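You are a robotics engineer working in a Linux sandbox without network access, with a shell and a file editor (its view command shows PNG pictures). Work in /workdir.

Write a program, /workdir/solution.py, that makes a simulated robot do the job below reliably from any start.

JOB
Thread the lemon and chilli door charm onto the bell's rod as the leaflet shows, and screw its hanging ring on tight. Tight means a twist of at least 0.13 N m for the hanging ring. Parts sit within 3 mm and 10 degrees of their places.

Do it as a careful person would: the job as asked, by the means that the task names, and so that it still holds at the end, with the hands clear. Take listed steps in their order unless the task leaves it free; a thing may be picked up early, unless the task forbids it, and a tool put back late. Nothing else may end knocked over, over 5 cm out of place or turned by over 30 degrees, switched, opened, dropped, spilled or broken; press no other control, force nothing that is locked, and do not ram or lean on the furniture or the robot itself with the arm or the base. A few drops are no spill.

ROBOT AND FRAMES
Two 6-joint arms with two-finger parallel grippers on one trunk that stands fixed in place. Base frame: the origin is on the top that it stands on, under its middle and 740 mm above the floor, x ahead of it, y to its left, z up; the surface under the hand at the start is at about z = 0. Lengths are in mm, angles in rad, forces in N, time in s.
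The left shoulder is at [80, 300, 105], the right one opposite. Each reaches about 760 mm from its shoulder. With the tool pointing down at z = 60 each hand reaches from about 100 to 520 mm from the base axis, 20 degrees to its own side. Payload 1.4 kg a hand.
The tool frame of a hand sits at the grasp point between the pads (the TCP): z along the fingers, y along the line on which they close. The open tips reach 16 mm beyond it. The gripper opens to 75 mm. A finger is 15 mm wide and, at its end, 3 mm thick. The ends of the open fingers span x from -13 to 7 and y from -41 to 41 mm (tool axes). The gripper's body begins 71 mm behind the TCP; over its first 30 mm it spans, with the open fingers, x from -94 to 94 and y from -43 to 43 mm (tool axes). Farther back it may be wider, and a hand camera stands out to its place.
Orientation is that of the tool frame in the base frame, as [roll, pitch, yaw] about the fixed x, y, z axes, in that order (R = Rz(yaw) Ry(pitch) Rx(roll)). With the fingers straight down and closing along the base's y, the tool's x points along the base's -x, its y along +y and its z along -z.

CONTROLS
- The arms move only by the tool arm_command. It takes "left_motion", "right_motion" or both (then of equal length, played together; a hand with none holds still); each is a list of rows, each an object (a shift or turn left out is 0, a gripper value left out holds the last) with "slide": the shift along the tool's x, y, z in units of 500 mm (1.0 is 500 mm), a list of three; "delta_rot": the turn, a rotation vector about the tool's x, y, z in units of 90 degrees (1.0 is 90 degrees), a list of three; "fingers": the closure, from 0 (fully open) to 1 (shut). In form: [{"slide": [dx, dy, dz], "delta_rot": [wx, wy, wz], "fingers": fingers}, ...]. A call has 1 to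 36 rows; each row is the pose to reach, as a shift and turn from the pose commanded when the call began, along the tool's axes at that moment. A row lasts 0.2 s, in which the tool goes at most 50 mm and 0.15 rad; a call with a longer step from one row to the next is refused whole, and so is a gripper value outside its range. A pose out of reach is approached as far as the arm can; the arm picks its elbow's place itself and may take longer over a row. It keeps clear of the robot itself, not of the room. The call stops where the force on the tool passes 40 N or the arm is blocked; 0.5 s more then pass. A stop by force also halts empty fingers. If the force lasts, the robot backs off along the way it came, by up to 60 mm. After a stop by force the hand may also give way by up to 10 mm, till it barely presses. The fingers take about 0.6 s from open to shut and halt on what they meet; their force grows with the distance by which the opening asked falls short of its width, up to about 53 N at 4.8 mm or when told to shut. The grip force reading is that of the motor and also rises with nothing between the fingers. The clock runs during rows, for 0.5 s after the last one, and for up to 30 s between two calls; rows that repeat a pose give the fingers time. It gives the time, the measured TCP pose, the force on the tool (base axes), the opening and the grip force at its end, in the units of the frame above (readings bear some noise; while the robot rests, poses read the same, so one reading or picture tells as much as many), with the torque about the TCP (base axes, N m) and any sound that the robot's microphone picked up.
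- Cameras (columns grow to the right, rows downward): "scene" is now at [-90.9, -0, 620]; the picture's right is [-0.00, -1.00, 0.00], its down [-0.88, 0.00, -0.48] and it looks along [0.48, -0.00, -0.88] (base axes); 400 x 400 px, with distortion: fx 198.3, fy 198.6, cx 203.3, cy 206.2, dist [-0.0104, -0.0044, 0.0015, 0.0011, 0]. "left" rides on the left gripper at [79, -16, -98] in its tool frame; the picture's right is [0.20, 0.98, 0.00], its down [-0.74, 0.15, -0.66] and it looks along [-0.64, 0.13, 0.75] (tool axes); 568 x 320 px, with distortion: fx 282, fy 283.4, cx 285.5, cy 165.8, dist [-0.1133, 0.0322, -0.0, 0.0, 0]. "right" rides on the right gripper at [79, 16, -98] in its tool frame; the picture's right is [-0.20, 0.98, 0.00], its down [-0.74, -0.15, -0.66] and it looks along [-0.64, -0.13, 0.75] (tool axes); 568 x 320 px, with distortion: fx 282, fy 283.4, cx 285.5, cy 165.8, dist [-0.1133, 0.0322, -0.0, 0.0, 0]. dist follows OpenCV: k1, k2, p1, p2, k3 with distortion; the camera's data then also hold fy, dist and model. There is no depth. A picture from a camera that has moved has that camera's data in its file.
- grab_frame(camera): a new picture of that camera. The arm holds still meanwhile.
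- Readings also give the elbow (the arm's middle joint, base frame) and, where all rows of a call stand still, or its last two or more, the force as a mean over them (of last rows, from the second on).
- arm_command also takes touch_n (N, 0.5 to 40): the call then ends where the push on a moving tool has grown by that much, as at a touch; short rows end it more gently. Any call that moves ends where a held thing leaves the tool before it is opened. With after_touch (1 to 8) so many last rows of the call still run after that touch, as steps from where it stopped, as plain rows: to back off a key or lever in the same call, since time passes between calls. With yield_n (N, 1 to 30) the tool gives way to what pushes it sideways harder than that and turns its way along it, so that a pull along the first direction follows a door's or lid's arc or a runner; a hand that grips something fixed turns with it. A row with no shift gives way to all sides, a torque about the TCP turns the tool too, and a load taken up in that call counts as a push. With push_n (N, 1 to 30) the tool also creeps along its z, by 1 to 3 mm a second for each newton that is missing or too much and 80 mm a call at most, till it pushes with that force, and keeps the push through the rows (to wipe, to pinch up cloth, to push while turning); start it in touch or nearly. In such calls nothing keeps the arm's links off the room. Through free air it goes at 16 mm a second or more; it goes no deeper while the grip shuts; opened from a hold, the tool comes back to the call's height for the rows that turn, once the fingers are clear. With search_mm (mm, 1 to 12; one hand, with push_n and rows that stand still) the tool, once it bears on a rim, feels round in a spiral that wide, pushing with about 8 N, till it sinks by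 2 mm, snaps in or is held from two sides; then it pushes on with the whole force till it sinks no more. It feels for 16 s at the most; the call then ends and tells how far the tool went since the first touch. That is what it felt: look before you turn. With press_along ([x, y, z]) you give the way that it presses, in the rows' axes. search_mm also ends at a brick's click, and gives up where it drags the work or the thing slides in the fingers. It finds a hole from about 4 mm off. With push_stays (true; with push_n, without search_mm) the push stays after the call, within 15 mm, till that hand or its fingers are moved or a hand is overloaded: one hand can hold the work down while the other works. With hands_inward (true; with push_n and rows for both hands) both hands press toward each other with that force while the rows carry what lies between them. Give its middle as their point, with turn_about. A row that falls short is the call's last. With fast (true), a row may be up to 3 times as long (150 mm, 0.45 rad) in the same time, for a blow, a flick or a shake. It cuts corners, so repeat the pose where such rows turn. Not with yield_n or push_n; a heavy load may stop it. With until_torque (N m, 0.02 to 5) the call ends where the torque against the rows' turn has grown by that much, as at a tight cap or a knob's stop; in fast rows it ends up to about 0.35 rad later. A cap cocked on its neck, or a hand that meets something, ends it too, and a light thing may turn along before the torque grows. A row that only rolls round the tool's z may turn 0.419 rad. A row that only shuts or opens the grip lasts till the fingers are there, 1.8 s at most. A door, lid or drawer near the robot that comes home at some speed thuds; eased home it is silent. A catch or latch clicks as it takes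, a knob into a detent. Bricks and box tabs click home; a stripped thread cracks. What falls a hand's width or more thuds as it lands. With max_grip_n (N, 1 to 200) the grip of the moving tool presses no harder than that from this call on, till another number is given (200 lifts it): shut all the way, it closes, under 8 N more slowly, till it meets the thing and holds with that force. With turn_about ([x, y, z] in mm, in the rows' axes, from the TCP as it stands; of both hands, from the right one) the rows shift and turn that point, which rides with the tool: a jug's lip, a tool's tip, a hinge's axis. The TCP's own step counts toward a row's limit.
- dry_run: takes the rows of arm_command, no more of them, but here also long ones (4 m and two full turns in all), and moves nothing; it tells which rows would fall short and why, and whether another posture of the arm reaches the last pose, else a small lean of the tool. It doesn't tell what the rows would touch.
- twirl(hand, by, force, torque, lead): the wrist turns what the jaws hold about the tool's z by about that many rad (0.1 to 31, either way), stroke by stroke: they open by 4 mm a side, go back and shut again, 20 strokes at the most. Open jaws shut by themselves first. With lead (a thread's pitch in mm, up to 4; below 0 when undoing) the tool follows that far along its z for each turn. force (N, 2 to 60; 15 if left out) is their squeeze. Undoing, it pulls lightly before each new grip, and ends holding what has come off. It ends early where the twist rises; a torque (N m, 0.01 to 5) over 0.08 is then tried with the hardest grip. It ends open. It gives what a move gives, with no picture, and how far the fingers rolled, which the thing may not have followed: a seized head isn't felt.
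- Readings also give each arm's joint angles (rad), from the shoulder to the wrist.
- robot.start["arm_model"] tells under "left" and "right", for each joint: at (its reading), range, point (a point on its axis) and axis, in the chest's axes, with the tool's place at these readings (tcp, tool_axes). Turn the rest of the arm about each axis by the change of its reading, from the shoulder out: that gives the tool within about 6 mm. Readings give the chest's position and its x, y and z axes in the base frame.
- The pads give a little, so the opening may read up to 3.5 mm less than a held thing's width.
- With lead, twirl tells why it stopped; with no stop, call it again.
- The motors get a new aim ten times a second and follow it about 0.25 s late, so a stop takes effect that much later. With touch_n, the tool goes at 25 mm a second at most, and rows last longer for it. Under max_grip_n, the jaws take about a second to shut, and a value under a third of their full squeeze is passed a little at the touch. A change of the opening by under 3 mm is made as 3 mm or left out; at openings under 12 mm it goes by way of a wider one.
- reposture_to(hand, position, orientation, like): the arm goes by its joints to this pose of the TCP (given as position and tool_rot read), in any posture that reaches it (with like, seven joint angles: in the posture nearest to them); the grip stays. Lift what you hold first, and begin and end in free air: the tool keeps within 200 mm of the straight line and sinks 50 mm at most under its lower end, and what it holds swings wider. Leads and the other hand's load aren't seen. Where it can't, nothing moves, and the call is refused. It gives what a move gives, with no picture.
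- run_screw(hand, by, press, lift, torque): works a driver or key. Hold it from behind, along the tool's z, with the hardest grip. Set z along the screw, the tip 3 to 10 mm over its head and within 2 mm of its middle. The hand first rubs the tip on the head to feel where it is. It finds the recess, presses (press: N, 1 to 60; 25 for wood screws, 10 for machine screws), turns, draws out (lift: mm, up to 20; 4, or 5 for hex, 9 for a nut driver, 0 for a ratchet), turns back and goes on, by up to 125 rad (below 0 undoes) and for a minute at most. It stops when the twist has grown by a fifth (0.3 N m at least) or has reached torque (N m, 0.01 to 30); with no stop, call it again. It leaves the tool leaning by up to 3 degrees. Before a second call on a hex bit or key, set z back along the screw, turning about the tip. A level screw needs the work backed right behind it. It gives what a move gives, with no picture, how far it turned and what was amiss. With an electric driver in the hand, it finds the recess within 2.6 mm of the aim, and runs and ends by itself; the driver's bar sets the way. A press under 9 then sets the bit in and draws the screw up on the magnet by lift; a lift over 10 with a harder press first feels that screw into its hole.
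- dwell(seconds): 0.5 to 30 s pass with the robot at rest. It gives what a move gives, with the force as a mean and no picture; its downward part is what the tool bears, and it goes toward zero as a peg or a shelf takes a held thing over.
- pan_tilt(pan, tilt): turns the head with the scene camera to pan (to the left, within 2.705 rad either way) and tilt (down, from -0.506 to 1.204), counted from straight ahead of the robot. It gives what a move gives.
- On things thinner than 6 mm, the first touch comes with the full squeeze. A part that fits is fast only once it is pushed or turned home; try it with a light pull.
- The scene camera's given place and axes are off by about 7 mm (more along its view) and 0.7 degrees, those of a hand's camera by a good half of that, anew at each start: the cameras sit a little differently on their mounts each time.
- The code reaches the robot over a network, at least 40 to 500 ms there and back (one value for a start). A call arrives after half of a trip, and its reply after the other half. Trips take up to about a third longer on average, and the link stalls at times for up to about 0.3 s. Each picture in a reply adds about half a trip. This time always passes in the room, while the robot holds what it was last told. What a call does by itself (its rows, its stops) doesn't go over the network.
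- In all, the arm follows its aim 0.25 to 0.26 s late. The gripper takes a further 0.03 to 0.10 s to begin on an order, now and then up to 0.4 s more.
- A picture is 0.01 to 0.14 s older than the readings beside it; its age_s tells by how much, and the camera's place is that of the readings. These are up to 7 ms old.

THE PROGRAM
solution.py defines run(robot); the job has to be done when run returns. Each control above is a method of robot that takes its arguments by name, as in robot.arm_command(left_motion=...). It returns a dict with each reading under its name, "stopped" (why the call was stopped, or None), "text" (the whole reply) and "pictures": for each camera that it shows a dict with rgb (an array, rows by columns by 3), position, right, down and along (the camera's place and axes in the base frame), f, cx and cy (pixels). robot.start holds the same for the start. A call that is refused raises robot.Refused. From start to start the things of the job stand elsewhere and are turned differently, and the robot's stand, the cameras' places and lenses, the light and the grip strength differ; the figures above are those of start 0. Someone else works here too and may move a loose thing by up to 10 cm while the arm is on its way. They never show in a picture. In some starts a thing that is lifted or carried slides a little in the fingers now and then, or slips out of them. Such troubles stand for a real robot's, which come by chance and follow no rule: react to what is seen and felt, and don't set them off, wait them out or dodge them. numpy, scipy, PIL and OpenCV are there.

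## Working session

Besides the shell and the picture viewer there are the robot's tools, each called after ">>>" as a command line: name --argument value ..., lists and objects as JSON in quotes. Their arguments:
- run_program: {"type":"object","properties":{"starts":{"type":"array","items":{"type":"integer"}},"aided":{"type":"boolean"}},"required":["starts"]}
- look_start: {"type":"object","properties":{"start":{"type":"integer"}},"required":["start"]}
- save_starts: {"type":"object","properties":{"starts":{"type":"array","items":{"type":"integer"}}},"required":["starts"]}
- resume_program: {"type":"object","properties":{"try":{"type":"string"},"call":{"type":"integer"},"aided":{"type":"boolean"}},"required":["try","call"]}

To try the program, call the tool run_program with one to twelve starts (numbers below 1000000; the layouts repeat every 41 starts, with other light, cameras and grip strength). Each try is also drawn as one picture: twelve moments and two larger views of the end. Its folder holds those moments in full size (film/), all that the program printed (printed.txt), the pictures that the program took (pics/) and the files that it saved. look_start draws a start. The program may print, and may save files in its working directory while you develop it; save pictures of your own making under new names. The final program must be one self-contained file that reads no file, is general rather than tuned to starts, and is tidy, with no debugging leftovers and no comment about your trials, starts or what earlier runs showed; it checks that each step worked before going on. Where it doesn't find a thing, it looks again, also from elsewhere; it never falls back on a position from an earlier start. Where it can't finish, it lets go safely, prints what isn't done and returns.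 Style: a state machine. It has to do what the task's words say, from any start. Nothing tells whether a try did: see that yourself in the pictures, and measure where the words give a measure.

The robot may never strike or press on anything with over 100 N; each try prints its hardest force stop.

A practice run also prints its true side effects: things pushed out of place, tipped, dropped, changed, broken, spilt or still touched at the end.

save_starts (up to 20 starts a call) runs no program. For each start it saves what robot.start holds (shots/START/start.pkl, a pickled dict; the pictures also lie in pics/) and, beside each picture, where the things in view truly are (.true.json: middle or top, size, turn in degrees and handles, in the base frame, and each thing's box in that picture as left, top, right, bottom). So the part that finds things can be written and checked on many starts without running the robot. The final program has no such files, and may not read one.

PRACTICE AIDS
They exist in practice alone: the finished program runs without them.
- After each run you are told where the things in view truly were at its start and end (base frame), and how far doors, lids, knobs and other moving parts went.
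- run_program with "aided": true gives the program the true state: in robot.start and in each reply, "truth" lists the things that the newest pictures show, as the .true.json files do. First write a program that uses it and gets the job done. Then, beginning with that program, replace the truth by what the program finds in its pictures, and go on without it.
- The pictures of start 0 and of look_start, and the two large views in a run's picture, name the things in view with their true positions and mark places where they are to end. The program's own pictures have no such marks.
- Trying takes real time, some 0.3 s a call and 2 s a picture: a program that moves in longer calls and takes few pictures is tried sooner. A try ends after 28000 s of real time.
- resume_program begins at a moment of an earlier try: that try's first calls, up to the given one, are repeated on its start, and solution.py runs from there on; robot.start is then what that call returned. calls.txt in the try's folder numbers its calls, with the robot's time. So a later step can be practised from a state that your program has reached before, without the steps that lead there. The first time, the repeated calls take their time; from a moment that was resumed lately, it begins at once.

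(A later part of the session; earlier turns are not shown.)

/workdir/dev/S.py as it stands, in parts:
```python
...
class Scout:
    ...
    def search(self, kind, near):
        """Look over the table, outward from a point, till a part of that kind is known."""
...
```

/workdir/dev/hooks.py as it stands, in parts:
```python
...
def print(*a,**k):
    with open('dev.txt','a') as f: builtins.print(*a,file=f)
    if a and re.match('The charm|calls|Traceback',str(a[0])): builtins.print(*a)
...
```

```bash
cd /workdir && cat > dev/drag.py <<'E'
import glob,re,numpy as np,sys
TG=np.array([-9.5,186,15,169.5,0.5])
w=lambda a:(a+180)%360-180
for f in sorted(glob.glob(f'runs/{sys.argv[1] if len(sys.argv)>1 else ""}*/dev.txt')):
    rows=[];st=[]
    for l in open(f):
        m=re.search(r'^   ring .*\| \S+ \S+ \S+ \[(.*)\] (\S+)',l)
        if m:
            y=eval('['+m[1]+']')
            if len(y)==5: rows.append(np.array(y)); st.append('')
        m=re.search(r'= stroke \[(.*)\] twist (\S+) w \[\S+ (\S+),',l)
        if m and st: st[-1]=f'{m[1]} w{m[3]}'
    if len(rows)<8: continue
    rel=np.array([w(r-TG-(r-TG)[4]) for r in rows]); d=rel[:,0]-rel[:,1:].mean(1)
    k=np.argmin(np.diff(d))
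    print(f[5:-8],len(rows),'start',rel[0],'end',rel[-1],f'drag {d[-1]-d[0]:.1f} biggest {np.diff(d)[k]:.1f} at {k+1-len(rows)} {st[k+1]}')
E
python dev/drag.py | cut -c1-170
```

```text
036_start205 23 start [2.  1.5 0.5 0.  0. ] end [-2.  -0.5 -0.5 -1.   0. ] drag -3.0 biggest -1.8 at -17 -3.14 w4.6
036_start211 23 start [2.  2.5 1.5 2.  0. ] end [0.  0.5 0.5 2.  0. ] drag -1.2 biggest -1.0 at -11 -3.14 w4.5
036_start212 23 start [ 2.   1.5 -0.5  1.   0. ] end [-1.   0.5 -1.5  1.   0. ] drag -2.5 biggest -1.0 at -17 -3.14 w4.5
036_start219 23 start [2.  2.5 0.5 2.  0. ] end [2.  2.5 0.5 3.  0. ] drag -0.2 biggest -1.0 at -17 -3.14 w28.2
036_start220 23 start [3.  1.5 1.5 2.  0. ] end [0.  0.5 0.5 2.  0. ] drag -2.5 biggest -1.0 at -17 -3.14 w4.4
036_start223 23 start [3.  0.5 0.5 1.  0. ] end [ 0.  -0.5 -0.5  0.   0. ] drag -2.2 biggest -1.0 at -13 -3.14 w4.6
036_start226 23 start [ 1.  -0.5 -0.5  0.   0. ] end [-1.  -1.5 -1.5 -1.   0. ] drag -1.2 biggest -1.0 at -21 -3.14 w27.9
036_start228 23 start [ -2.   -3.5 -12.5   2.    0. ] end [ -2.   -4.5 -13.5   1.    0. ] drag 0.8 biggest -0.8 at -20 -3.14 w28.1
036_start233 23 start [ 1.   1.5 -0.5  1.   0. ] end [ 0.   0.5 -0.5  1.   0. ] drag -0.8 biggest -1.0 at -4 -5.37  0.5  w28.0
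036_start239 23 start [2.  1.5 1.5 2.  0. ] end [-1.  -0.5  0.5  1.   0. ] drag -2.0 biggest -1.0 at -22 -3.14 w28.1
036_start240 23 start [ 2.   0.5 -0.5  1.   0. ] end [ 0.  -0.5 -1.5  0.   0. ] drag -1.2 biggest -1.0 at -19 -3.14 w28.1
038_start247 23 start [ 2.  -0.5  0.5  1.   0. ] end [-1.  -2.5 -0.5  0.   0. ] drag -2.0 biggest -1.0 at -21 -3.14 w4.6
038_start248 24 start [2.  1.5 0.5 0.  0. ] end [-1.  -0.5 -0.5  0.   0. ] drag -2.2 biggest -1.0 at -21 -3.14 w4.6
038_start249 23 start [ 2.  -1.5  0.5 -1.   0. ] end [ 0.  -2.5  0.5 -1.   0. ] drag -1.8 biggest -0.8 at -10 -3.14 w4.4
038_start250 23 start [ 2.  -0.5  0.5  1.   0. ] end [ 0.  -0.5  0.5  1.   0. ] drag -2.0 biggest -1.0 at -9 -3.14 w4.3
038_start255 23 start [2.  1.5 0.5 1.  0. ] end [-2.   0.5  0.5  1.   0. ] drag -3.8 biggest -1.0 at -18 -3.14 w28.2
038_start256 23 start [ 1.  -1.5 -0.5  0.   0. ] end [-1.  -1.5 -0.5  1.   0. ] drag -2.2 biggest -1.0 at -20 -3.14 w4.7
038_start257 23 start [2.  1.5 0.5 1.  0. ] end [-1.  -0.5 -1.5  0.   0. ] drag -1.8 biggest -0.8 at -6 -3.14 w4.7
038_start258 23 start [ 3.   0.5 -0.5  1.   0. ] end [-1.  -0.5 -2.5  0.   0. ] drag -3.0 biggest -1.0 at -15 -3.14 w4.6
038_start259 23 start [3.  0.5 0.5 2.  0. ] end [2.  0.5 0.5 2.  0. ] drag -1.0 biggest -1.2 at -7 -3.14 w4.7
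038_start262 23 start [4.  1.5 0.5 1.  0. ] end [1.  0.5 0.5 1.  0. ] drag -2.8 biggest -1.0 at -11 -3.14 w4.7
041_start213 24 start [1.  0.5 0.5 0.  0. ] end [-3.  -0.5 -0.5  0.   0. ] drag -3.5 biggest -1.2 at -7 -3.14 w4.7
041_start251 23 start [ 1.  -0.5 -1.5  0.   0. ] end [-1.  -0.5 -1.5  0.   0. ] drag -2.0 biggest -1.0 at -19 -3.14 w28.1
041_start254 23 start [2.  0.5 0.5 1.  0. ] end [-1.   0.5  0.5  1.   0. ] drag -3.0 biggest -1.2 at -20 -3.14 w4.4
041_start263 23 start [3.  2.5 1.5 2.  0. ] end [0.  1.5 0.5 2.  0. ] drag -2.5 biggest -1.8 at -22 -3.14 w28.0
041_start265 24 start [2.  2.5 1.5 2.  0. ] end [-1.   1.5  0.5  2.   0. ] drag -2.5 biggest -1.0 at -4 -4.79  0.5  w28.0
041_start266 23 start [ 1.  -0.5 -0.5  1.   0. ] end [-1.  -1.5 -0.5  1.   0. ] drag -1.8 biggest -1.0 at -22 -3.14 w28.1
041_start268 23 start [ 3.   0.5 -0.5  0.   0. ] end [ 1.  -0.5 -1.5  0.   0. ] drag -1.5 biggest -0.8 at -17 -3.14 w28.0
041_start270 24 start [3.  0.5 1.5 1.  0. ] end [ 0.  -1.5  0.5  0.   0. ] drag -2.0 biggest -1.0 at -5 -3.14  0.5  w27.9
041_start271 24 start [ 3.   0.5 -0.5  1.   0. ] end [ 0.   0.5 -0.5  1.   0. ] drag -3.0 biggest -1.0 at -18 -3.14 w4.6
041_start272 23 start [2.  0.5 0.5 2.  0. ] end [ 0.  -0.5  0.5  1.   0. ] drag -1.5 biggest -1.0 at -20 -3.14 w4.6
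041_start273 23 start [2.  1.5 0.5 2.  0. ] end [-2.  -0.5 -1.5  1.   0. ] drag -2.8 biggest -1.2 at -16 -3.14 w4.6
041_start278 24 start [1.  0.5 0.5 1.  0. ] end [1.  0.5 0.5 2.  0. ] drag -0.2 biggest -1.0 at -11 -3.14 w4.5
042_start315 23 start [2.  1.5 1.5 1.  0. ] end [-1.   0.5  0.5  1.   0. ] drag -2.5 biggest -2.0 at -9 -3.14 w28.1
042_start316 23 start [1.  0.5 0.5 1.  0. ] end [-2.  -1.5 -0.5  1.   0. ] drag -2.2 biggest -1.0 at -9 -3.14 w4.5
042_start317 23 start [2.  0.5 0.5 1.  0. ] end [ 0.  -0.5 -0.5  1.   0. ] drag -1.5 biggest -1.0 at -15 -3.14 w4.7
042_start318 23 start [3.  0.5 0.5 1.  0. ] end [-2.   0.5 -0.5  1.   0. ] drag -4.8 biggest -1.8 at -10 -3.14 w4.5
042_start320 23 start [2.  1.5 1.5 2.  0. ] end [-2.  -0.5  0.5  2.   0. ] drag -3.2 biggest -1.5 at -14 -3.14 w4.6
042_start321 23 start [3.  1.5 1.5 2.  0. ] end [0.  0.5 0.5 2.  0. ] drag -2.5 biggest -1.2 at -7 -3.14 w4.5
042_start322 23 start [ 2.  -0.5 -1.5  0.   0. ] end [-1.  -1.5 -1.5 -1.   0. ] drag -2.5 biggest -1.0 at -15 -3.14 w28.1
042_start323 23 start [-1.   0.5 -0.5  0.   0. ] end [-3.  -0.5 -0.5  0.   0. ] drag -1.8 biggest -1.0 at -6 -3.14 w4.5
042_start324 23 start [ 0.  -2.5  0.5  2.   0. ] end [-2.  -3.5 -0.5  2.   0. ] drag -1.5 biggest -1.0 at -7 -3.14 w4.7
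042_start325 24 start [ 1.  -1.5 -1.5  0.   0. ] end [-3.  -2.5 -2.5 -1.   0. ] drag -3.2 biggest -1.0 at -21 -3.14 w4.5
042_start326 23 start [ 2.  -0.5  0.5  1.   0. ] end [-3.  -1.5 -0.5  1.   0. ] drag -4.5 biggest -1.0 at -22 -3.14 w28.0
042_start327 23 start [ 3.   0.5 -0.5  1.   0. ] end [ 2.  -0.5 -0.5  1.   0. ] drag -0.8 biggest -1.0 at -15 -3.14 w28.2
048_start324 23 start [ 2.  -0.5  0.5  1.   0. ] end [ 0.  -1.5 -0.5  1.   0. ] drag -1.5 biggest -0.8 at -22 -3.14 w28.1
048_start334 23 start [2.  0.5 0.5 1.  0. ] end [0.  0.5 0.5 2.  0. ] drag -2.2 biggest -1.5 at -17 -3.14 w4.7
048_start335 23 start [ 1.   0.5 -0.5  0.   0. ] end [ 0.   0.5 -0.5  0.   0. ] drag -1.0 biggest -1.0 at -20 -3.14 w28.2
048_start336 23 start [3.  0.5 1.5 1.  0. ] end [ 1.  -0.5  0.5  1.   0. ] drag -1.5 biggest -1.0 at -15 -3.14 w28.0
048_start337 23 start [2.  0.5 0.5 1.  0. ] end [-1.  -0.5  0.5  1.   0. ] drag -2.8 biggest -1.0 at -18 -3.14 w28.1
048_start338 23 start [-1.  -0.5 -0.5  0.   0. ] end [-3.  -2.5 -2.5 -1.   0. ] drag -0.8 biggest -1.0 at -6 -3.14 w4.6
048_start339 23 start [4.  2.5 2.5 3.  0. ] end [3.  2.5 1.5 3.  0. ] drag -0.8 biggest -0.8 at -13 -3.14 w28.1
048_start340 23 start [ 3.   0.5 -0.5  1.   0. ] end [-3.  -0.5 -2.5  0.   0. ] drag -5.0 biggest -1.0 at -2 -2.96  0.5  w28.1
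048_start341 23 start [3.  1.5 0.5 2.  0. ] end [1.  0.5 0.5 2.  0. ] drag -1.8 biggest -0.8 at -17 -3.14 w4.6
048_start342 23 start [ 1.  -0.5  1.5  1.   0. ] end [ 0.  -1.5  0.5  1.   0. ] drag -0.5 biggest -0.8 at -14 -3.14 w28.1
048_start343 23 start [1.  2.5 1.5 3.  0. ] end [-1.   1.5  0.5  3.   0. ] drag -1.5 biggest -1.0 at -20 -3.14 w28.2
049_start331 23 start [ 2.  -0.5  0.5 -1.   0. ] end [ 0.  -1.5 -1.5 -2.   0. ] drag -1.0 biggest -1.0 at -6 -3.14 w4.4
049_start344 23 start [1.  0.5 0.5 2.  0. ] end [ 0.  -0.5  0.5  1.   0. ] drag -0.5 biggest -0.8 at -14 -3.14 w28.1
049_start345 23 start [ 3.  -0.5  0.5  1.   0. ] end [ 1.  -1.5 -0.5  1.   0. ] drag -1.5 biggest -1.0 at -22 -3.14 w4.6
049_start346 23 start [2.  1.5 1.5 2.  0. ] end [0.  0.5 0.5 2.  0. ] drag -1.5 biggest -1.0 at -6 -3.14 w4.6
049_start347 23 start [-2.  -2.5 -2.5 -2.   0. ] end [-3.  -1.5 -2.5 -2.   0. ] drag -1.2 biggest -1.0 at -16 -3.14 w4.4
049_start348 23 start [ 1.  -0.5  0.5  1.   0. ] end [-2.  -1.5 -0.5  0.   0. ] drag -2.2 biggest -1.0 at -20 -3.14 w4.3
049_start368 23 start [1.  1.5 0.5 1.  0. ] end [-1.   0.5 -0.5  1.   0. ] drag -1.5 biggest -1.0 at -4 -3.14 15.   w4.6
049_start369 23 start [ 1.   0.5 -0.5  0.   0. ] end [ 0.  -0.5 -0.5  0.   0. ] drag -0.8 biggest -1.0 at -14 -3.14 w4.4
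049_start370 23 start [2.  2.5 1.5 2.  0. ] end [-2.   1.5  0.5  2.   0. ] drag -3.5 biggest -1.0 at -18 -3.14 w28.1
049_start371 23 start [4.  2.5 0.5 2.  0. ] end [ 1.   0.5 -0.5  1.   0. ] drag -2.0 biggest -1.2 at -11 -3.14 w28.1
049_start373 23 start [2.  0.5 0.5 2.  0. ] end [-2.  -1.5 -0.5  1.   0. ] drag -3.0 biggest -1.0 at -10 -3.14 w28.2
049_start374 23 start [ 1.   1.5 -0.5  1.   0. ] end [ 0.   0.5 -0.5  0.   0. ] drag -0.5 biggest -1.0 at -13 -3.14 w28.0
055_start384 23 start [1.  0.5 0.5 1.  0. ] end [-1.  -0.5 -0.5  2.   0. ] drag -1.8 biggest -1.0 at -17 -3.14 w4.6
055_start425 24 start [2.  1.5 0.5 2.  0. ] end [0.  1.5 0.5 2.  0. ] drag -2.0 biggest -1.2 at -19 -3.14 w28.1
055_start426 23 start [2.  1.5 0.5 1.  0. ] end [-1.   0.5 -0.5  1.   0. ] drag -2.5 biggest -0.8 at -18 -3.14 w28.1
055_start427 23 start [1.  0.5 0.5 1.  0. ] end [-1.  -1.5 -0.5  1.   0. ] drag -1.2 biggest -1.5 at -6 -3.14 w4.4
055_start428 23 start [ 2.  -0.5  0.5  1.   0. ] end [-1.  -1.5 -0.5  0.   0. ] drag -2.2 biggest -1.0 at -1 -1.21  0.5  w28.1
055_start429 23 start [1.  1.5 0.5 1.  0. ] end [-1.   0.5  0.5  1.   0. ] drag -1.8 biggest -1.0 at -15 -3.14 w28.2
055_start430 23 start [2.  0.5 1.5 2.  0. ] end [-1.  -0.5  0.5  1.   0. ] drag -2.2 biggest -1.0 at -13 -3.14 w28.1
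055_start466 23 start [2.  1.5 1.5 2.  0. ] end [1.  1.5 1.5 3.  0. ] drag -1.2 biggest -1.0 at -16 -3.14 w27.9
055_start469 23 start [3.  0.5 0.5 1.  0. ] end [ 1.  -0.5 -1.5  0.   0. ] drag -1.0 biggest -1.0 at -17 -3.14 w28.1
056_start425 24 start [3.  1.5 1.5 2.  0. ] end [0.  1.5 0.5 2.  0. ] drag -2.8 biggest -2.0 at -12 -3.14 w28.1
060_start431 24 start [ 2.   0.5 -0.5  1.   0. ] end [ 1.  -0.5 -0.5  0.   0. ] drag -0.5 biggest -1.0 at -7 -3.14 w4.6
060_start433 32 start [ 1.  -1.5 -0.5  0.   0. ] end [-1.   1.5 -1.5  0.   0. ] drag -2.5 biggest -1.0 at -26 -3.14 w28.0
060_start436 29 start [4.  1.5 1.5 2.  0. ] end [-7.  -9.5 -8.5 -8.   0. ] drag -3.2 biggest -2.5 at -15 
060_start447 27 start [ 2.  -0.5  0.5  1.   0. ] end [-2.  -1.5 -0.5  0.   0. ] drag -3.2 biggest -1.0 at -14 -3.14 w28.2
060_start454 26 start [ 1.  -1.5 -0.5 -1.   0. ] end [0.  1.5 2.5 8.  0. ] drag -4.8 biggest -5.5 at -16 
060_start534 23 start [ 1.  -0.5 -0.5  1.   0. ] end [-2.  -1.5 -0.5  1.   0. ] drag -2.8 biggest -1.0 at -19 -3.14 w4.4
060_start537 23 start [2.  0.5 0.5 1.  0. ] end [ 0.  -0.5 -0.5  1.   0. ] drag -1.5 biggest -1.0 at -20 -3.14 w4.4
061_start440 24 start [3.  1.5 1.5 2.  0. ] end [ 1.  -0.5  0.5  1.   0. ] drag -1.0 biggest -1.0 at -14 -3.14 w4.5
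```

```bash
cd /workdir && cat > solution.py <<'E'
def run(robot):
    for r in (robot.start, robot.grab_frame(camera="scene")):
        t = sorted([t for t in r.get("truth", []) if t["name"] in ("resin chilli", "bell rod", "hanging ring", "resin lemon")], key=lambda t: t["centre"][2])
        print([(x["name"][-4:], x["centre"][2], x["yaw"]) for x in t])
E
sed -n 385,678p runs/063_start553/calls.txt | awk '{printf "%s:%s%s ", $1, int($2), substr($4,1,1)} END {print ""}' | fold -w 220
```

```text
385:970a 386:970g 387:970g 388:972a 389:973a 390:973a 391:975a 392:981a 393:985a 394:989a 395:989g 396:993a 397:993g 398:998a 399:998g 400:1001a 401:1001g 402:1006a 403:1008a 404:1012a 405:1016a 406:1017a 407:1018g 408:1
020a 409:1020g 410:1022a 411:1023g 412:1027a 413:1028a 414:1029a 415:1032a 416:1033a 417:1034a 418:1035a 419:1035g 420:1037a 421:1037g 422:1039a 423:1039g 424:1042a 425:1043a 426:1045a 427:1049a 428:1050a 429:1051a 430:1
052a 431:1052g 432:1054a 433:1054g 434:1056a 435:1056g 436:1060a 437:1061a 438:1062a 439:1066a 440:1067a 441:1068a 442:1069a 443:1069g 444:1071a 445:1071g 446:1074a 447:1074g 448:1077a 449:1078a 450:1079a 451:1083a 452:1
084a 453:1085a 454:1086a 455:1086g 456:1089a 457:1089g 458:1091a 459:1091g 460:1094a 461:1095a 462:1096a 463:1101a 464:1102a 465:1103a 466:1104a 467:1104g 468:1106a 469:1106g 470:1108a 471:1108g 472:1111a 473:1113a 474:1
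114a 475:1119a 476:1120a 477:1121a 478:1122a 479:1122g 480:1124a 481:1124g 482:1126a 483:1126g 484:1129a 485:1131a 486:1131a 487:1136a 488:1137a 489:1138a 490:1139a 491:1139g 492:1141a 493:1141g 494:1143a 495:1143g 496:1
147a 497:1148a 498:1149a 499:1153a 500:1154a 501:1155a 502:1156a 503:1156g 504:1159a 505:1159g 506:1161a 507:1161g 508:1164a 509:1165a 510:1166a 511:1171a 512:1172a 513:1173a 514:1174a 515:1174g 516:1176a 517:1176g 518:1
178a 519:1178g 520:1182a 521:1183a 522:1183a 523:1188a 524:1189a 525:1190a 526:1191a 527:1191g 528:1193a 529:1193g 530:1195a 531:1195g 532:1199a 533:1200a 534:1201a 535:1205a 536:1206a 537:1207a 538:1208a 539:1208g 540:1
211a 541:1211g 542:1213a 543:1213g 544:1216a 545:1217a 546:1218a 547:1223a 548:1224a 549:1225a 550:1226a 551:1226g 552:1228a 553:1228g 554:1230a 555:1230g 556:1234a 557:1235a 558:1236a 559:1240a 560:1241a 561:1242a 562:1
243a 563:1243g 564:1246a 565:1246g 566:1248a 567:1248g 568:1251a 569:1252a 570:1253a 571:1257a 572:1258a 573:1260a 574:1261a 575:1261g 576:1263a 577:1263g 578:1265a 579:1265g 580:1269a 581:1270a 582:1271a 583:1275a 584:1
276a 585:1277a 586:1278a 587:1278g 588:1280a 589:1280g 590:1283a 591:1283g 592:1286a 593:1287a 594:1288a 595:1292a 596:1293a 597:1294a 598:1295a 599:1295g 600:1297a 601:1297g 602:1300a 603:1300g 604:1303a 605:1304a 606:1
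305a 607:1309a 608:1311a 609:1311a 610:1312a 611:1312g 612:1315a 613:1315g 614:1317a 615:1317g 616:1320a 617:1321a 618:1322a 619:1326a 620:1327a 621:1328a 622:1329a 623:1329g 624:1331a 625:1331g 626:1334a 627:1334g 628:1
337a 629:1338a 630:1340a 631:1344a 632:1347a 633:1348a 634:1349a 635:1349g 636:1351a 637:1351g 638:1353a 639:1353g 640:1356a 641:1357a 642:1358a 643:1362a 644:1363a 645:1364a 646:1365a 647:1365g 648:1367a 649:1367g 650:1
370a 651:1370g 652:1373a 653:1374a 654:1375a 655:1379a 656:1380a 657:1381a 658:1382a 659:1383g 660:1385a 661:1385g 662:1387a 663:1387g 664:1390a 665:1391a 666:1392a 667:1394a 668:1394a 669:1395a 670:1398a 671:1398g 672:1
400a 673:1400g 674:1402a 675:1403g 676:1405a 677:1408a 678:1412a 
```

>>> resume_program --try "063_start553" --call 435 --aided true

```text
start 553: the program ran to its end; ended at 1057 s after 1 calls; force stops 0; side effects: none; picture: runs/064_start553/film.png
truly, at the start (base frame, mm): resin lemon middle [348.0, 326.0, 35.0], turned -137.0 degrees; resin chilli middle [246.0, -83.0, 11.0], turned 86.0 degrees; resin chilli middle [371.0, -59.0, 11.0], turned -95.0 degrees; resin chilli middle [170.0, -95.0, 7.0], turned -112.0 degrees; resin chilli middle [328.0, -59.0, 11.0], turned -86.0 degrees; resin chilli middle [410.0, -61.0, 11.0], turned 94.0 degrees; hanging ring middle [285.0, 426.0, 9.0], turned 124.0 degrees; lemon board middle [281.0, 328.0, 12.0], turned -87.0 degrees; bell rod middle [286.0, 140.0, 114.0], turned -90.0 degrees; threading block middle [286.0, 140.0, 14.0], turned -90.0 degrees; charm leaflet middle [572.0, 162.0, 133.0], turned -88.0 degrees; chilli tray middle [326.0, -60.0, 6.0], turned -90.0 degrees
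truly, at the end (base frame, mm): resin lemon middle [287.0, 139.0, 101.0], turned 101.0 degrees; resin chilli middle [290.0, 136.0, 161.0], turned -79.0 degrees; resin chilli middle [285.0, 143.0, 175.0], turned 93.0 degrees; resin chilli middle [289.0, 136.0, 133.0], turned -92.0 degrees; resin chilli middle [286.0, 143.0, 147.0], turned 76.0 degrees; resin chilli middle [288.0, 136.0, 189.0], turned -103.0 degrees; hanging ring middle [287.0, 140.0, 220.0], turned -72.0 degrees; bell rod middle [287.0, 140.0, 114.0], turned -93.0 degrees; threading block middle [286.0, 140.0, 14.0], turned -90.0 degrees; lemon board middle [281.0, 328.0, 12.0], turned -87.0 degrees; chilli tray middle [328.0, -60.0, 6.0], turned -90.0 degrees; charm leaflet middle [572.0, 162.0, 133.0], turned -88.0 degrees
[('emon', 101.0, 101.0), (' rod', 114.0, -93.0), ('illi', 133.0, -92.0), ('illi', 147.0, 76.0), ('illi', 161.0, -79.0), ('illi', 175.0, 93.0), ('illi', 189.0, -103.0), ('ring', 220.0, -72.0)]
[('emon', 101.0, 101.0), (' rod', 114.0, -93.0), ('illi', 133.0, -92.0), ('illi', 147.0, 76.0), ('illi', 161.0, -79.0), ('illi', 175.0, 93.0), ('illi', 189.0, -103.0), ('ring', 220.0, -72.0)]
```

>>> resume_program --try "063_start553" --call 591 --aided true

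```text
start 553: the program ran to its end; ended at 1283 s after 1 calls; force stops 0; side effects: none; picture: runs/065_start553/film.png
truly, at the start (base frame, mm): resin lemon middle [348.0, 326.0, 35.0], turned -137.0 degrees; resin chilli middle [246.0, -83.0, 11.0], turned 86.0 degrees; resin chilli middle [371.0, -59.0, 11.0], turned -95.0 degrees; resin chilli middle [170.0, -95.0, 7.0], turned -112.0 degrees; resin chilli middle [328.0, -59.0, 11.0], turned -86.0 degrees; resin chilli middle [410.0, -61.0, 11.0], turned 94.0 degrees; hanging ring middle [285.0, 426.0, 9.0], turned 124.0 degrees; lemon board middle [281.0, 328.0, 12.0], turned -87.0 degrees; bell rod middle [286.0, 140.0, 114.0], turned -90.0 degrees; threading block middle [286.0, 140.0, 14.0], turned -90.0 degrees; charm leaflet middle [572.0, 162.0, 133.0], turned -88.0 degrees; chilli tray middle [326.0, -60.0, 6.0], turned -90.0 degrees
truly, at the end (base frame, mm): resin lemon middle [287.0, 140.0, 101.0], turned 98.0 degrees; resin chilli middle [289.0, 137.0, 161.0], turned -83.0 degrees; resin chilli middle [285.0, 144.0, 175.0], turned 89.0 degrees; resin chilli middle [289.0, 136.0, 133.0], turned -95.0 degrees; resin chilli middle [286.0, 144.0, 147.0], turned 73.0 degrees; resin chilli middle [287.0, 136.0, 189.0], turned -109.0 degrees; hanging ring middle [287.0, 140.0, 218.0], turned -162.0 degrees; bell rod middle [287.0, 140.0, 114.0], turned -97.0 degrees; threading block middle [286.0, 140.0, 14.0], turned -90.0 degrees; lemon board middle [281.0, 328.0, 12.0], turned -87.0 degrees; chilli tray middle [328.0, -60.0, 6.0], turned -90.0 degrees; charm leaflet middle [572.0, 162.0, 133.0], turned -88.0 degrees
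[('emon', 101.0, 98.0), (' rod', 114.0, -97.0), ('illi', 133.0, -95.0), ('illi', 147.0, 73.0), ('illi', 161.0, -83.0), ('illi', 175.0, 89.0), ('illi', 189.0, -109.0), ('ring', 218.0, -162.0)]
[('emon', 101.0, 98.0), (' rod', 114.0, -97.0), ('illi', 133.0, -95.0), ('illi', 147.0, 73.0), ('illi', 161.0, -83.0), ('illi', 175.0, 89.0), ('illi', 189.0, -109.0), ('ring', 218.0, -162.0)]
```

```bash
cd /workdir && cp solution_final14.py solution.py && grep -n -A75 "    def inspect_rod" solution.py && grep -n -A32 "^def find_on_rod" solution.py && grep -n -A45 "^def plan_nudge" solution.py && grep -n -A22 "    def nudge" solution.py
```

```text
1634:    def inspect_rod(self, step, arm):
1635-        """Measure a step's part on the rod; None if it shows from no side."""
1636-        heights = np.arange(step.seat, ROD_TOP + 4, 4)
1637-        yaws = [0.0] if step.kind.round else np.arange(45) * 8 * DEG
1638-        along = 0 * X if step.yaw is None else self.room.on_rod(0, step.yaw)[:3, 0]
1639-        for view in self.rod_views(arm, step.seat, (175, 230), along):
1640-            part = find_on_rod([view], self.room, step.kind, heights, yaws)
1641-            if part.score > 0.45:
1642-                return part
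1643-        return None
1644-
1645-    def inspect_chillies(self, arm):
1646-        """Measure how the threaded chillies are turned; the upper ones hide the lower ones."""
1647-        room = self.room
1648-        stack = [(step, part) for step, part in zip(STEPS, room.threaded) if part.kind in CHILLIES]
1649-        middle = np.mean([step.seat for step, _ in stack]) - 8
1650-        views = list(self.rod_views(arm, middle, (205, 250), 0 * X))
1651-        if not views:
1652-            raise Setback("there is no place from which to see the chillies")
1653-        for step, part in reversed(stack):
1654-            seen = find_on_rod(views, room, part.kind, [step.seat], np.arange(45) * 8 * DEG)
1655-            if seen.score < 0.35:
1656-                raise Setback(f"a {part.kind.name} does not show on the rod")
1657-            part.pose = room.on_rod(step.seat, room.yaw_of(seen.pose))
1658-            for view in views:
1659-                view.hide(part.kind.shapes, seen.pose)
1660-        return stack
1661-
1662-    def take_stock(self, view):
1663-        """Bring the list of loose parts up to date with a picture; returns the parts seen."""
1664-        room = self.room
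1665-        view.hidden = view.hidden | clutter(view, room)
1666-        found = spot_parts(view, room, self.rig.rng)
1667-
1668-        def in_view(points):
1669-            return well_seen(view, room, points) & view.shows(view.pixels(points), 1)
1670-
1671-        def outdated(part):
1672-            if any(new.kind is part.kind and norm(place(new.pose) - place(part.pose)) < 16
1673-                   for new in found):
1674-                return True
1675-            return in_view(part.balls()[:, :3]).all() and not colour_shows(view, part)
1676-
1677-        room.loose = [part for part in room.loose if not outdated(part)] + found
1678-        room.seen |= in_view(TABLE_SPOTS[:, None] + hoop(8 * Z, Z, 35, 6)).all(axis=1)
1679-        return found
1680-
1681-    def search(self, kind, near):
1682-        """Look over the table, outward from a point, till a part of that kind is known."""
1683-        room = self.room
1684-        left = room.gap(np.c_[TABLE_SPOTS + 40 * Z, 0 * TABLE_SPOTS[:, 0]][:, None]) > 5
1685-        left &= room.on_table(TABLE_SPOTS, 35)
1686-        while not any(part.kind is kind for part in room.loose):
1687-            left &= ~room.seen
1688-            if not left.any():
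1689-                room.seen[:] = False
1690-                raise Setback(f"no {kind.name} is in sight", weight=7)
1691-            spot = TABLE_SPOTS[left][np.argmin(norm(TABLE_SPOTS[left] - near))]
1692-            left &= norm(TABLE_SPOTS - spot) > 45
1693-            self.peer(spot, (270, 340), (-10, 25))
1694-        return [part for part in room.loose if part.kind is kind]
1695-
1696-    def inspect(self, part):
1697-        """Measure a part in close pictures from different sides; returns it as measured.
1698-
1699-        A round part's axis is sure only from a picture that looks into its hole.
1700-        """
1701-        kind, views, guesses, sights, measured = part.kind, [], [], [], False
1702-
1703-        def merit(sight):
1704-            value = novelty(sight, sights) - sight[:, 2]
1705-            if kind.round:
1706-                value += 2 * ramp(np.abs(sight @ part.pose[:3, 2]), 0.4, 0.7)
1707-            return value
1708-
1709-        for _ in range(4):
1558:def find_on_rod(views, room, kind, heights, yaws):
1559-    """The part that fits best on the rod at about one of the heights and yaws."""
1560-    height, yaw = grid(heights, yaws)
1561-    poses = room.on_rod(height, yaw)
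1562-    overlap, bodies = np.zeros(len(poses)), []
1563-    for view in views:
1564-        like = np.where(view.hidden, 0, np.sign(kind.shapes[0].colour(view.image) - 0.4))
1565-        overlap += [like[view.cover_balls(balls) > 0].sum()
1566-                    for balls in moved_balls(poses, kind.balls * [1, 1, 1, 0.75])]
1567-    while len(bodies) < 4 and overlap.max() > -np.inf:
1568-        k = np.argmax(overlap)
1569-        alike = (np.abs(height - height[k]) < 5) & (np.abs(wrap(yaw - yaw[k])) < 14 * DEG)
1570-        overlap[alike] = -np.inf
1571-        bodies.append(Body(kind.shapes, poses[k], (1.5, 1.5, 3, DEG, DEG, 10 * DEG)))
1572-        fit(bodies[-1:], views, (round(6 * views[0].scale(place(poses[k]))), 6, 4, 3, 2))
1573-    body = max(bodies, key=lambda body: body.support + body.closeness)
1574-    return Part(kind, body.pose, body.support)
1575-
1576-
1577-def levelled(part):
1578-    """A part's pose, set straight as far as it lies nearly as it would on a flat top."""
1579-    T = part.pose
1580-    if part.kind in CHILLIES and not part.roll():
1581-        T = T @ pose(rot(X, -np.arctan2(T[2, 1], T[2, 2])))
1582-    ups = (part.kind.rests[:1] @ look_alikes(part.kind, 1))[:, 2, :3]
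1583-    up = ups[np.argmax(ups @ T[2, :3])]
1584-    if angle_between(up, T[2, :3]) > (9 if part.kind.round else 4) * DEG:
1585-        return T
1586-    return T @ pose(swing(up, T[2, :3]))
1587-
1588-
1589-def novelty(sight, earlier):
1590-    """A merit for lines of sight that differ from the earlier ones."""
1817:def plan_nudge(room, part, turn):
1818-    """An arm, and the way on which its shut fingers push a threaded chilli round by one end."""
1819-    def spun(angles):
1820-        return about(place(room.rod), rot(Z, np.sign(turn) * angles))
1821-
1822-    end, aside, tilt, roll = grid(range(3), *(np.arange(*span) * DEG for span in
1823-                                              [(-75, 76, 15), (50, 111, 10), (-90, 91, 45)]))
1824-    points = mapped(part.pose, np.array([POD[8], POD[7], STEM[1]])[end, :3])
1825-    R = tool_axes(heading(place(room.rod) - points) + aside, tilt) @ rot(Z, roll)
1826-    tools = pose(R, points - turned(R, 12 * Z))
1827-    angles = np.r_[np.linspace(-12 * DEG, abs(turn), 6), abs(turn) - 10 * DEG]
1828-    best = -np.inf, None, None
1829-    for arm in room.arms:
1830-        merit = ease(arm, arm.solve(spun(angles - 8 * DEG)[:, None] @ tools)).min(axis=0)
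1831-        for (k,) in best_first(merit, 200):
1832-            behind = spun(np.arange(-45, 1) * DEG) @ tools[k]
1833-            touch = np.argmax(ball_gap(moved_balls(behind, hand_balls(arm.side, 0)),
1834-                                       part.balls()) < 0)
1835-            arc = spun(angles) @ behind[touch]
1836-            way = np.array([arc[0] @ pose(p=-45 * Z), *arc, arc[-1] @ pose(p=-45 * Z)])
1837-            q = arm.solve(way)
1838-            spare = room.spare(arm, q, 0, [part]).min()
1839-            value = min(spare, 5) + ease(arm, q).min()
1840-            if touch > 0 and spare > 0 and value > best[0]:
1841-                best = value, arm, way
1842-    if best[1] is None:
1843-        raise Setback(f"the {part.kind.name} can't be reached on the rod")
1844-    return best[1:]
1845-
1846-
1847-class Planner:
1848-    """Finds ways to bring one step's part onto the rod.  The idle arm is taken to be parked."""
1849-
1850-    def __init__(self, room, step):
1851-        self.room, self.step, self.kind = room, step, step.kind
1852-        self.grips = grips_for(step.kind)
1853-        self.rests = step.kind.rests[[0, 2] if step.kind.round else [0]]    # for laying it down
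1854-        self.slack = 0.0              # how far the margins are narrowed, for want of room
1855-        self.failures = []            # the reaches on which a part could not be picked up
1856-        self.onward = {arm: np.array([self.descent(arm, tool, width).merit if cost < MAKESHIFT
1857-                                      else -np.inf for tool, width, cost in zip(*self.grips)])
1858-                       for arm in room.arms}
1859-
1860-    def gap(self, arm, tools, width, part=None, carried=None):
1861-        """The room to spare round the arm; carried is the part's pose in the tool frame."""
1862-        carried = None if carried is None else moved_balls(carried, self.kind.balls)
2346:    def nudge(self, arm, way):
2347-        """Push a threaded chilli round; the way's last two poses lead off it."""
2348-        rig = self.rig
2349-        rig.park(self.room.other(arm))
2350-        rig.grip(arm)
2351-        rig.travel(arm, arm.solve(way[0]))
2352-        arm.way_out = [way[1], way[0]]
2353-        if not (rig.glide(arm, way[1], mm=6, shake=0.9) and rig.glide(arm, *way[2:-2], mm=3)):
2354-            raise Setback(f"the {arm.name} hand was stopped on its way to the chilli")
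2355-        arm.way_out = list(way[-2:])
2356-        rig.withdraw(arm)
2357-        rig.set_opening(arm, FULL_OPENING)
2358-
2359-
2360-# ------------------------------------------------------------------------------ screwing
2361-
2362-class Screwing:
2363-    """Turns the threaded ring by its eye, up to a quarter of a turn at a stroke.
2364-
2365-    The bell stands loose in the block.  Once the ring is seated, the whole charm turns with it,
2366-    unless the bell is pressed down hard enough to hold against the twist.
2367-    """
2368-
```

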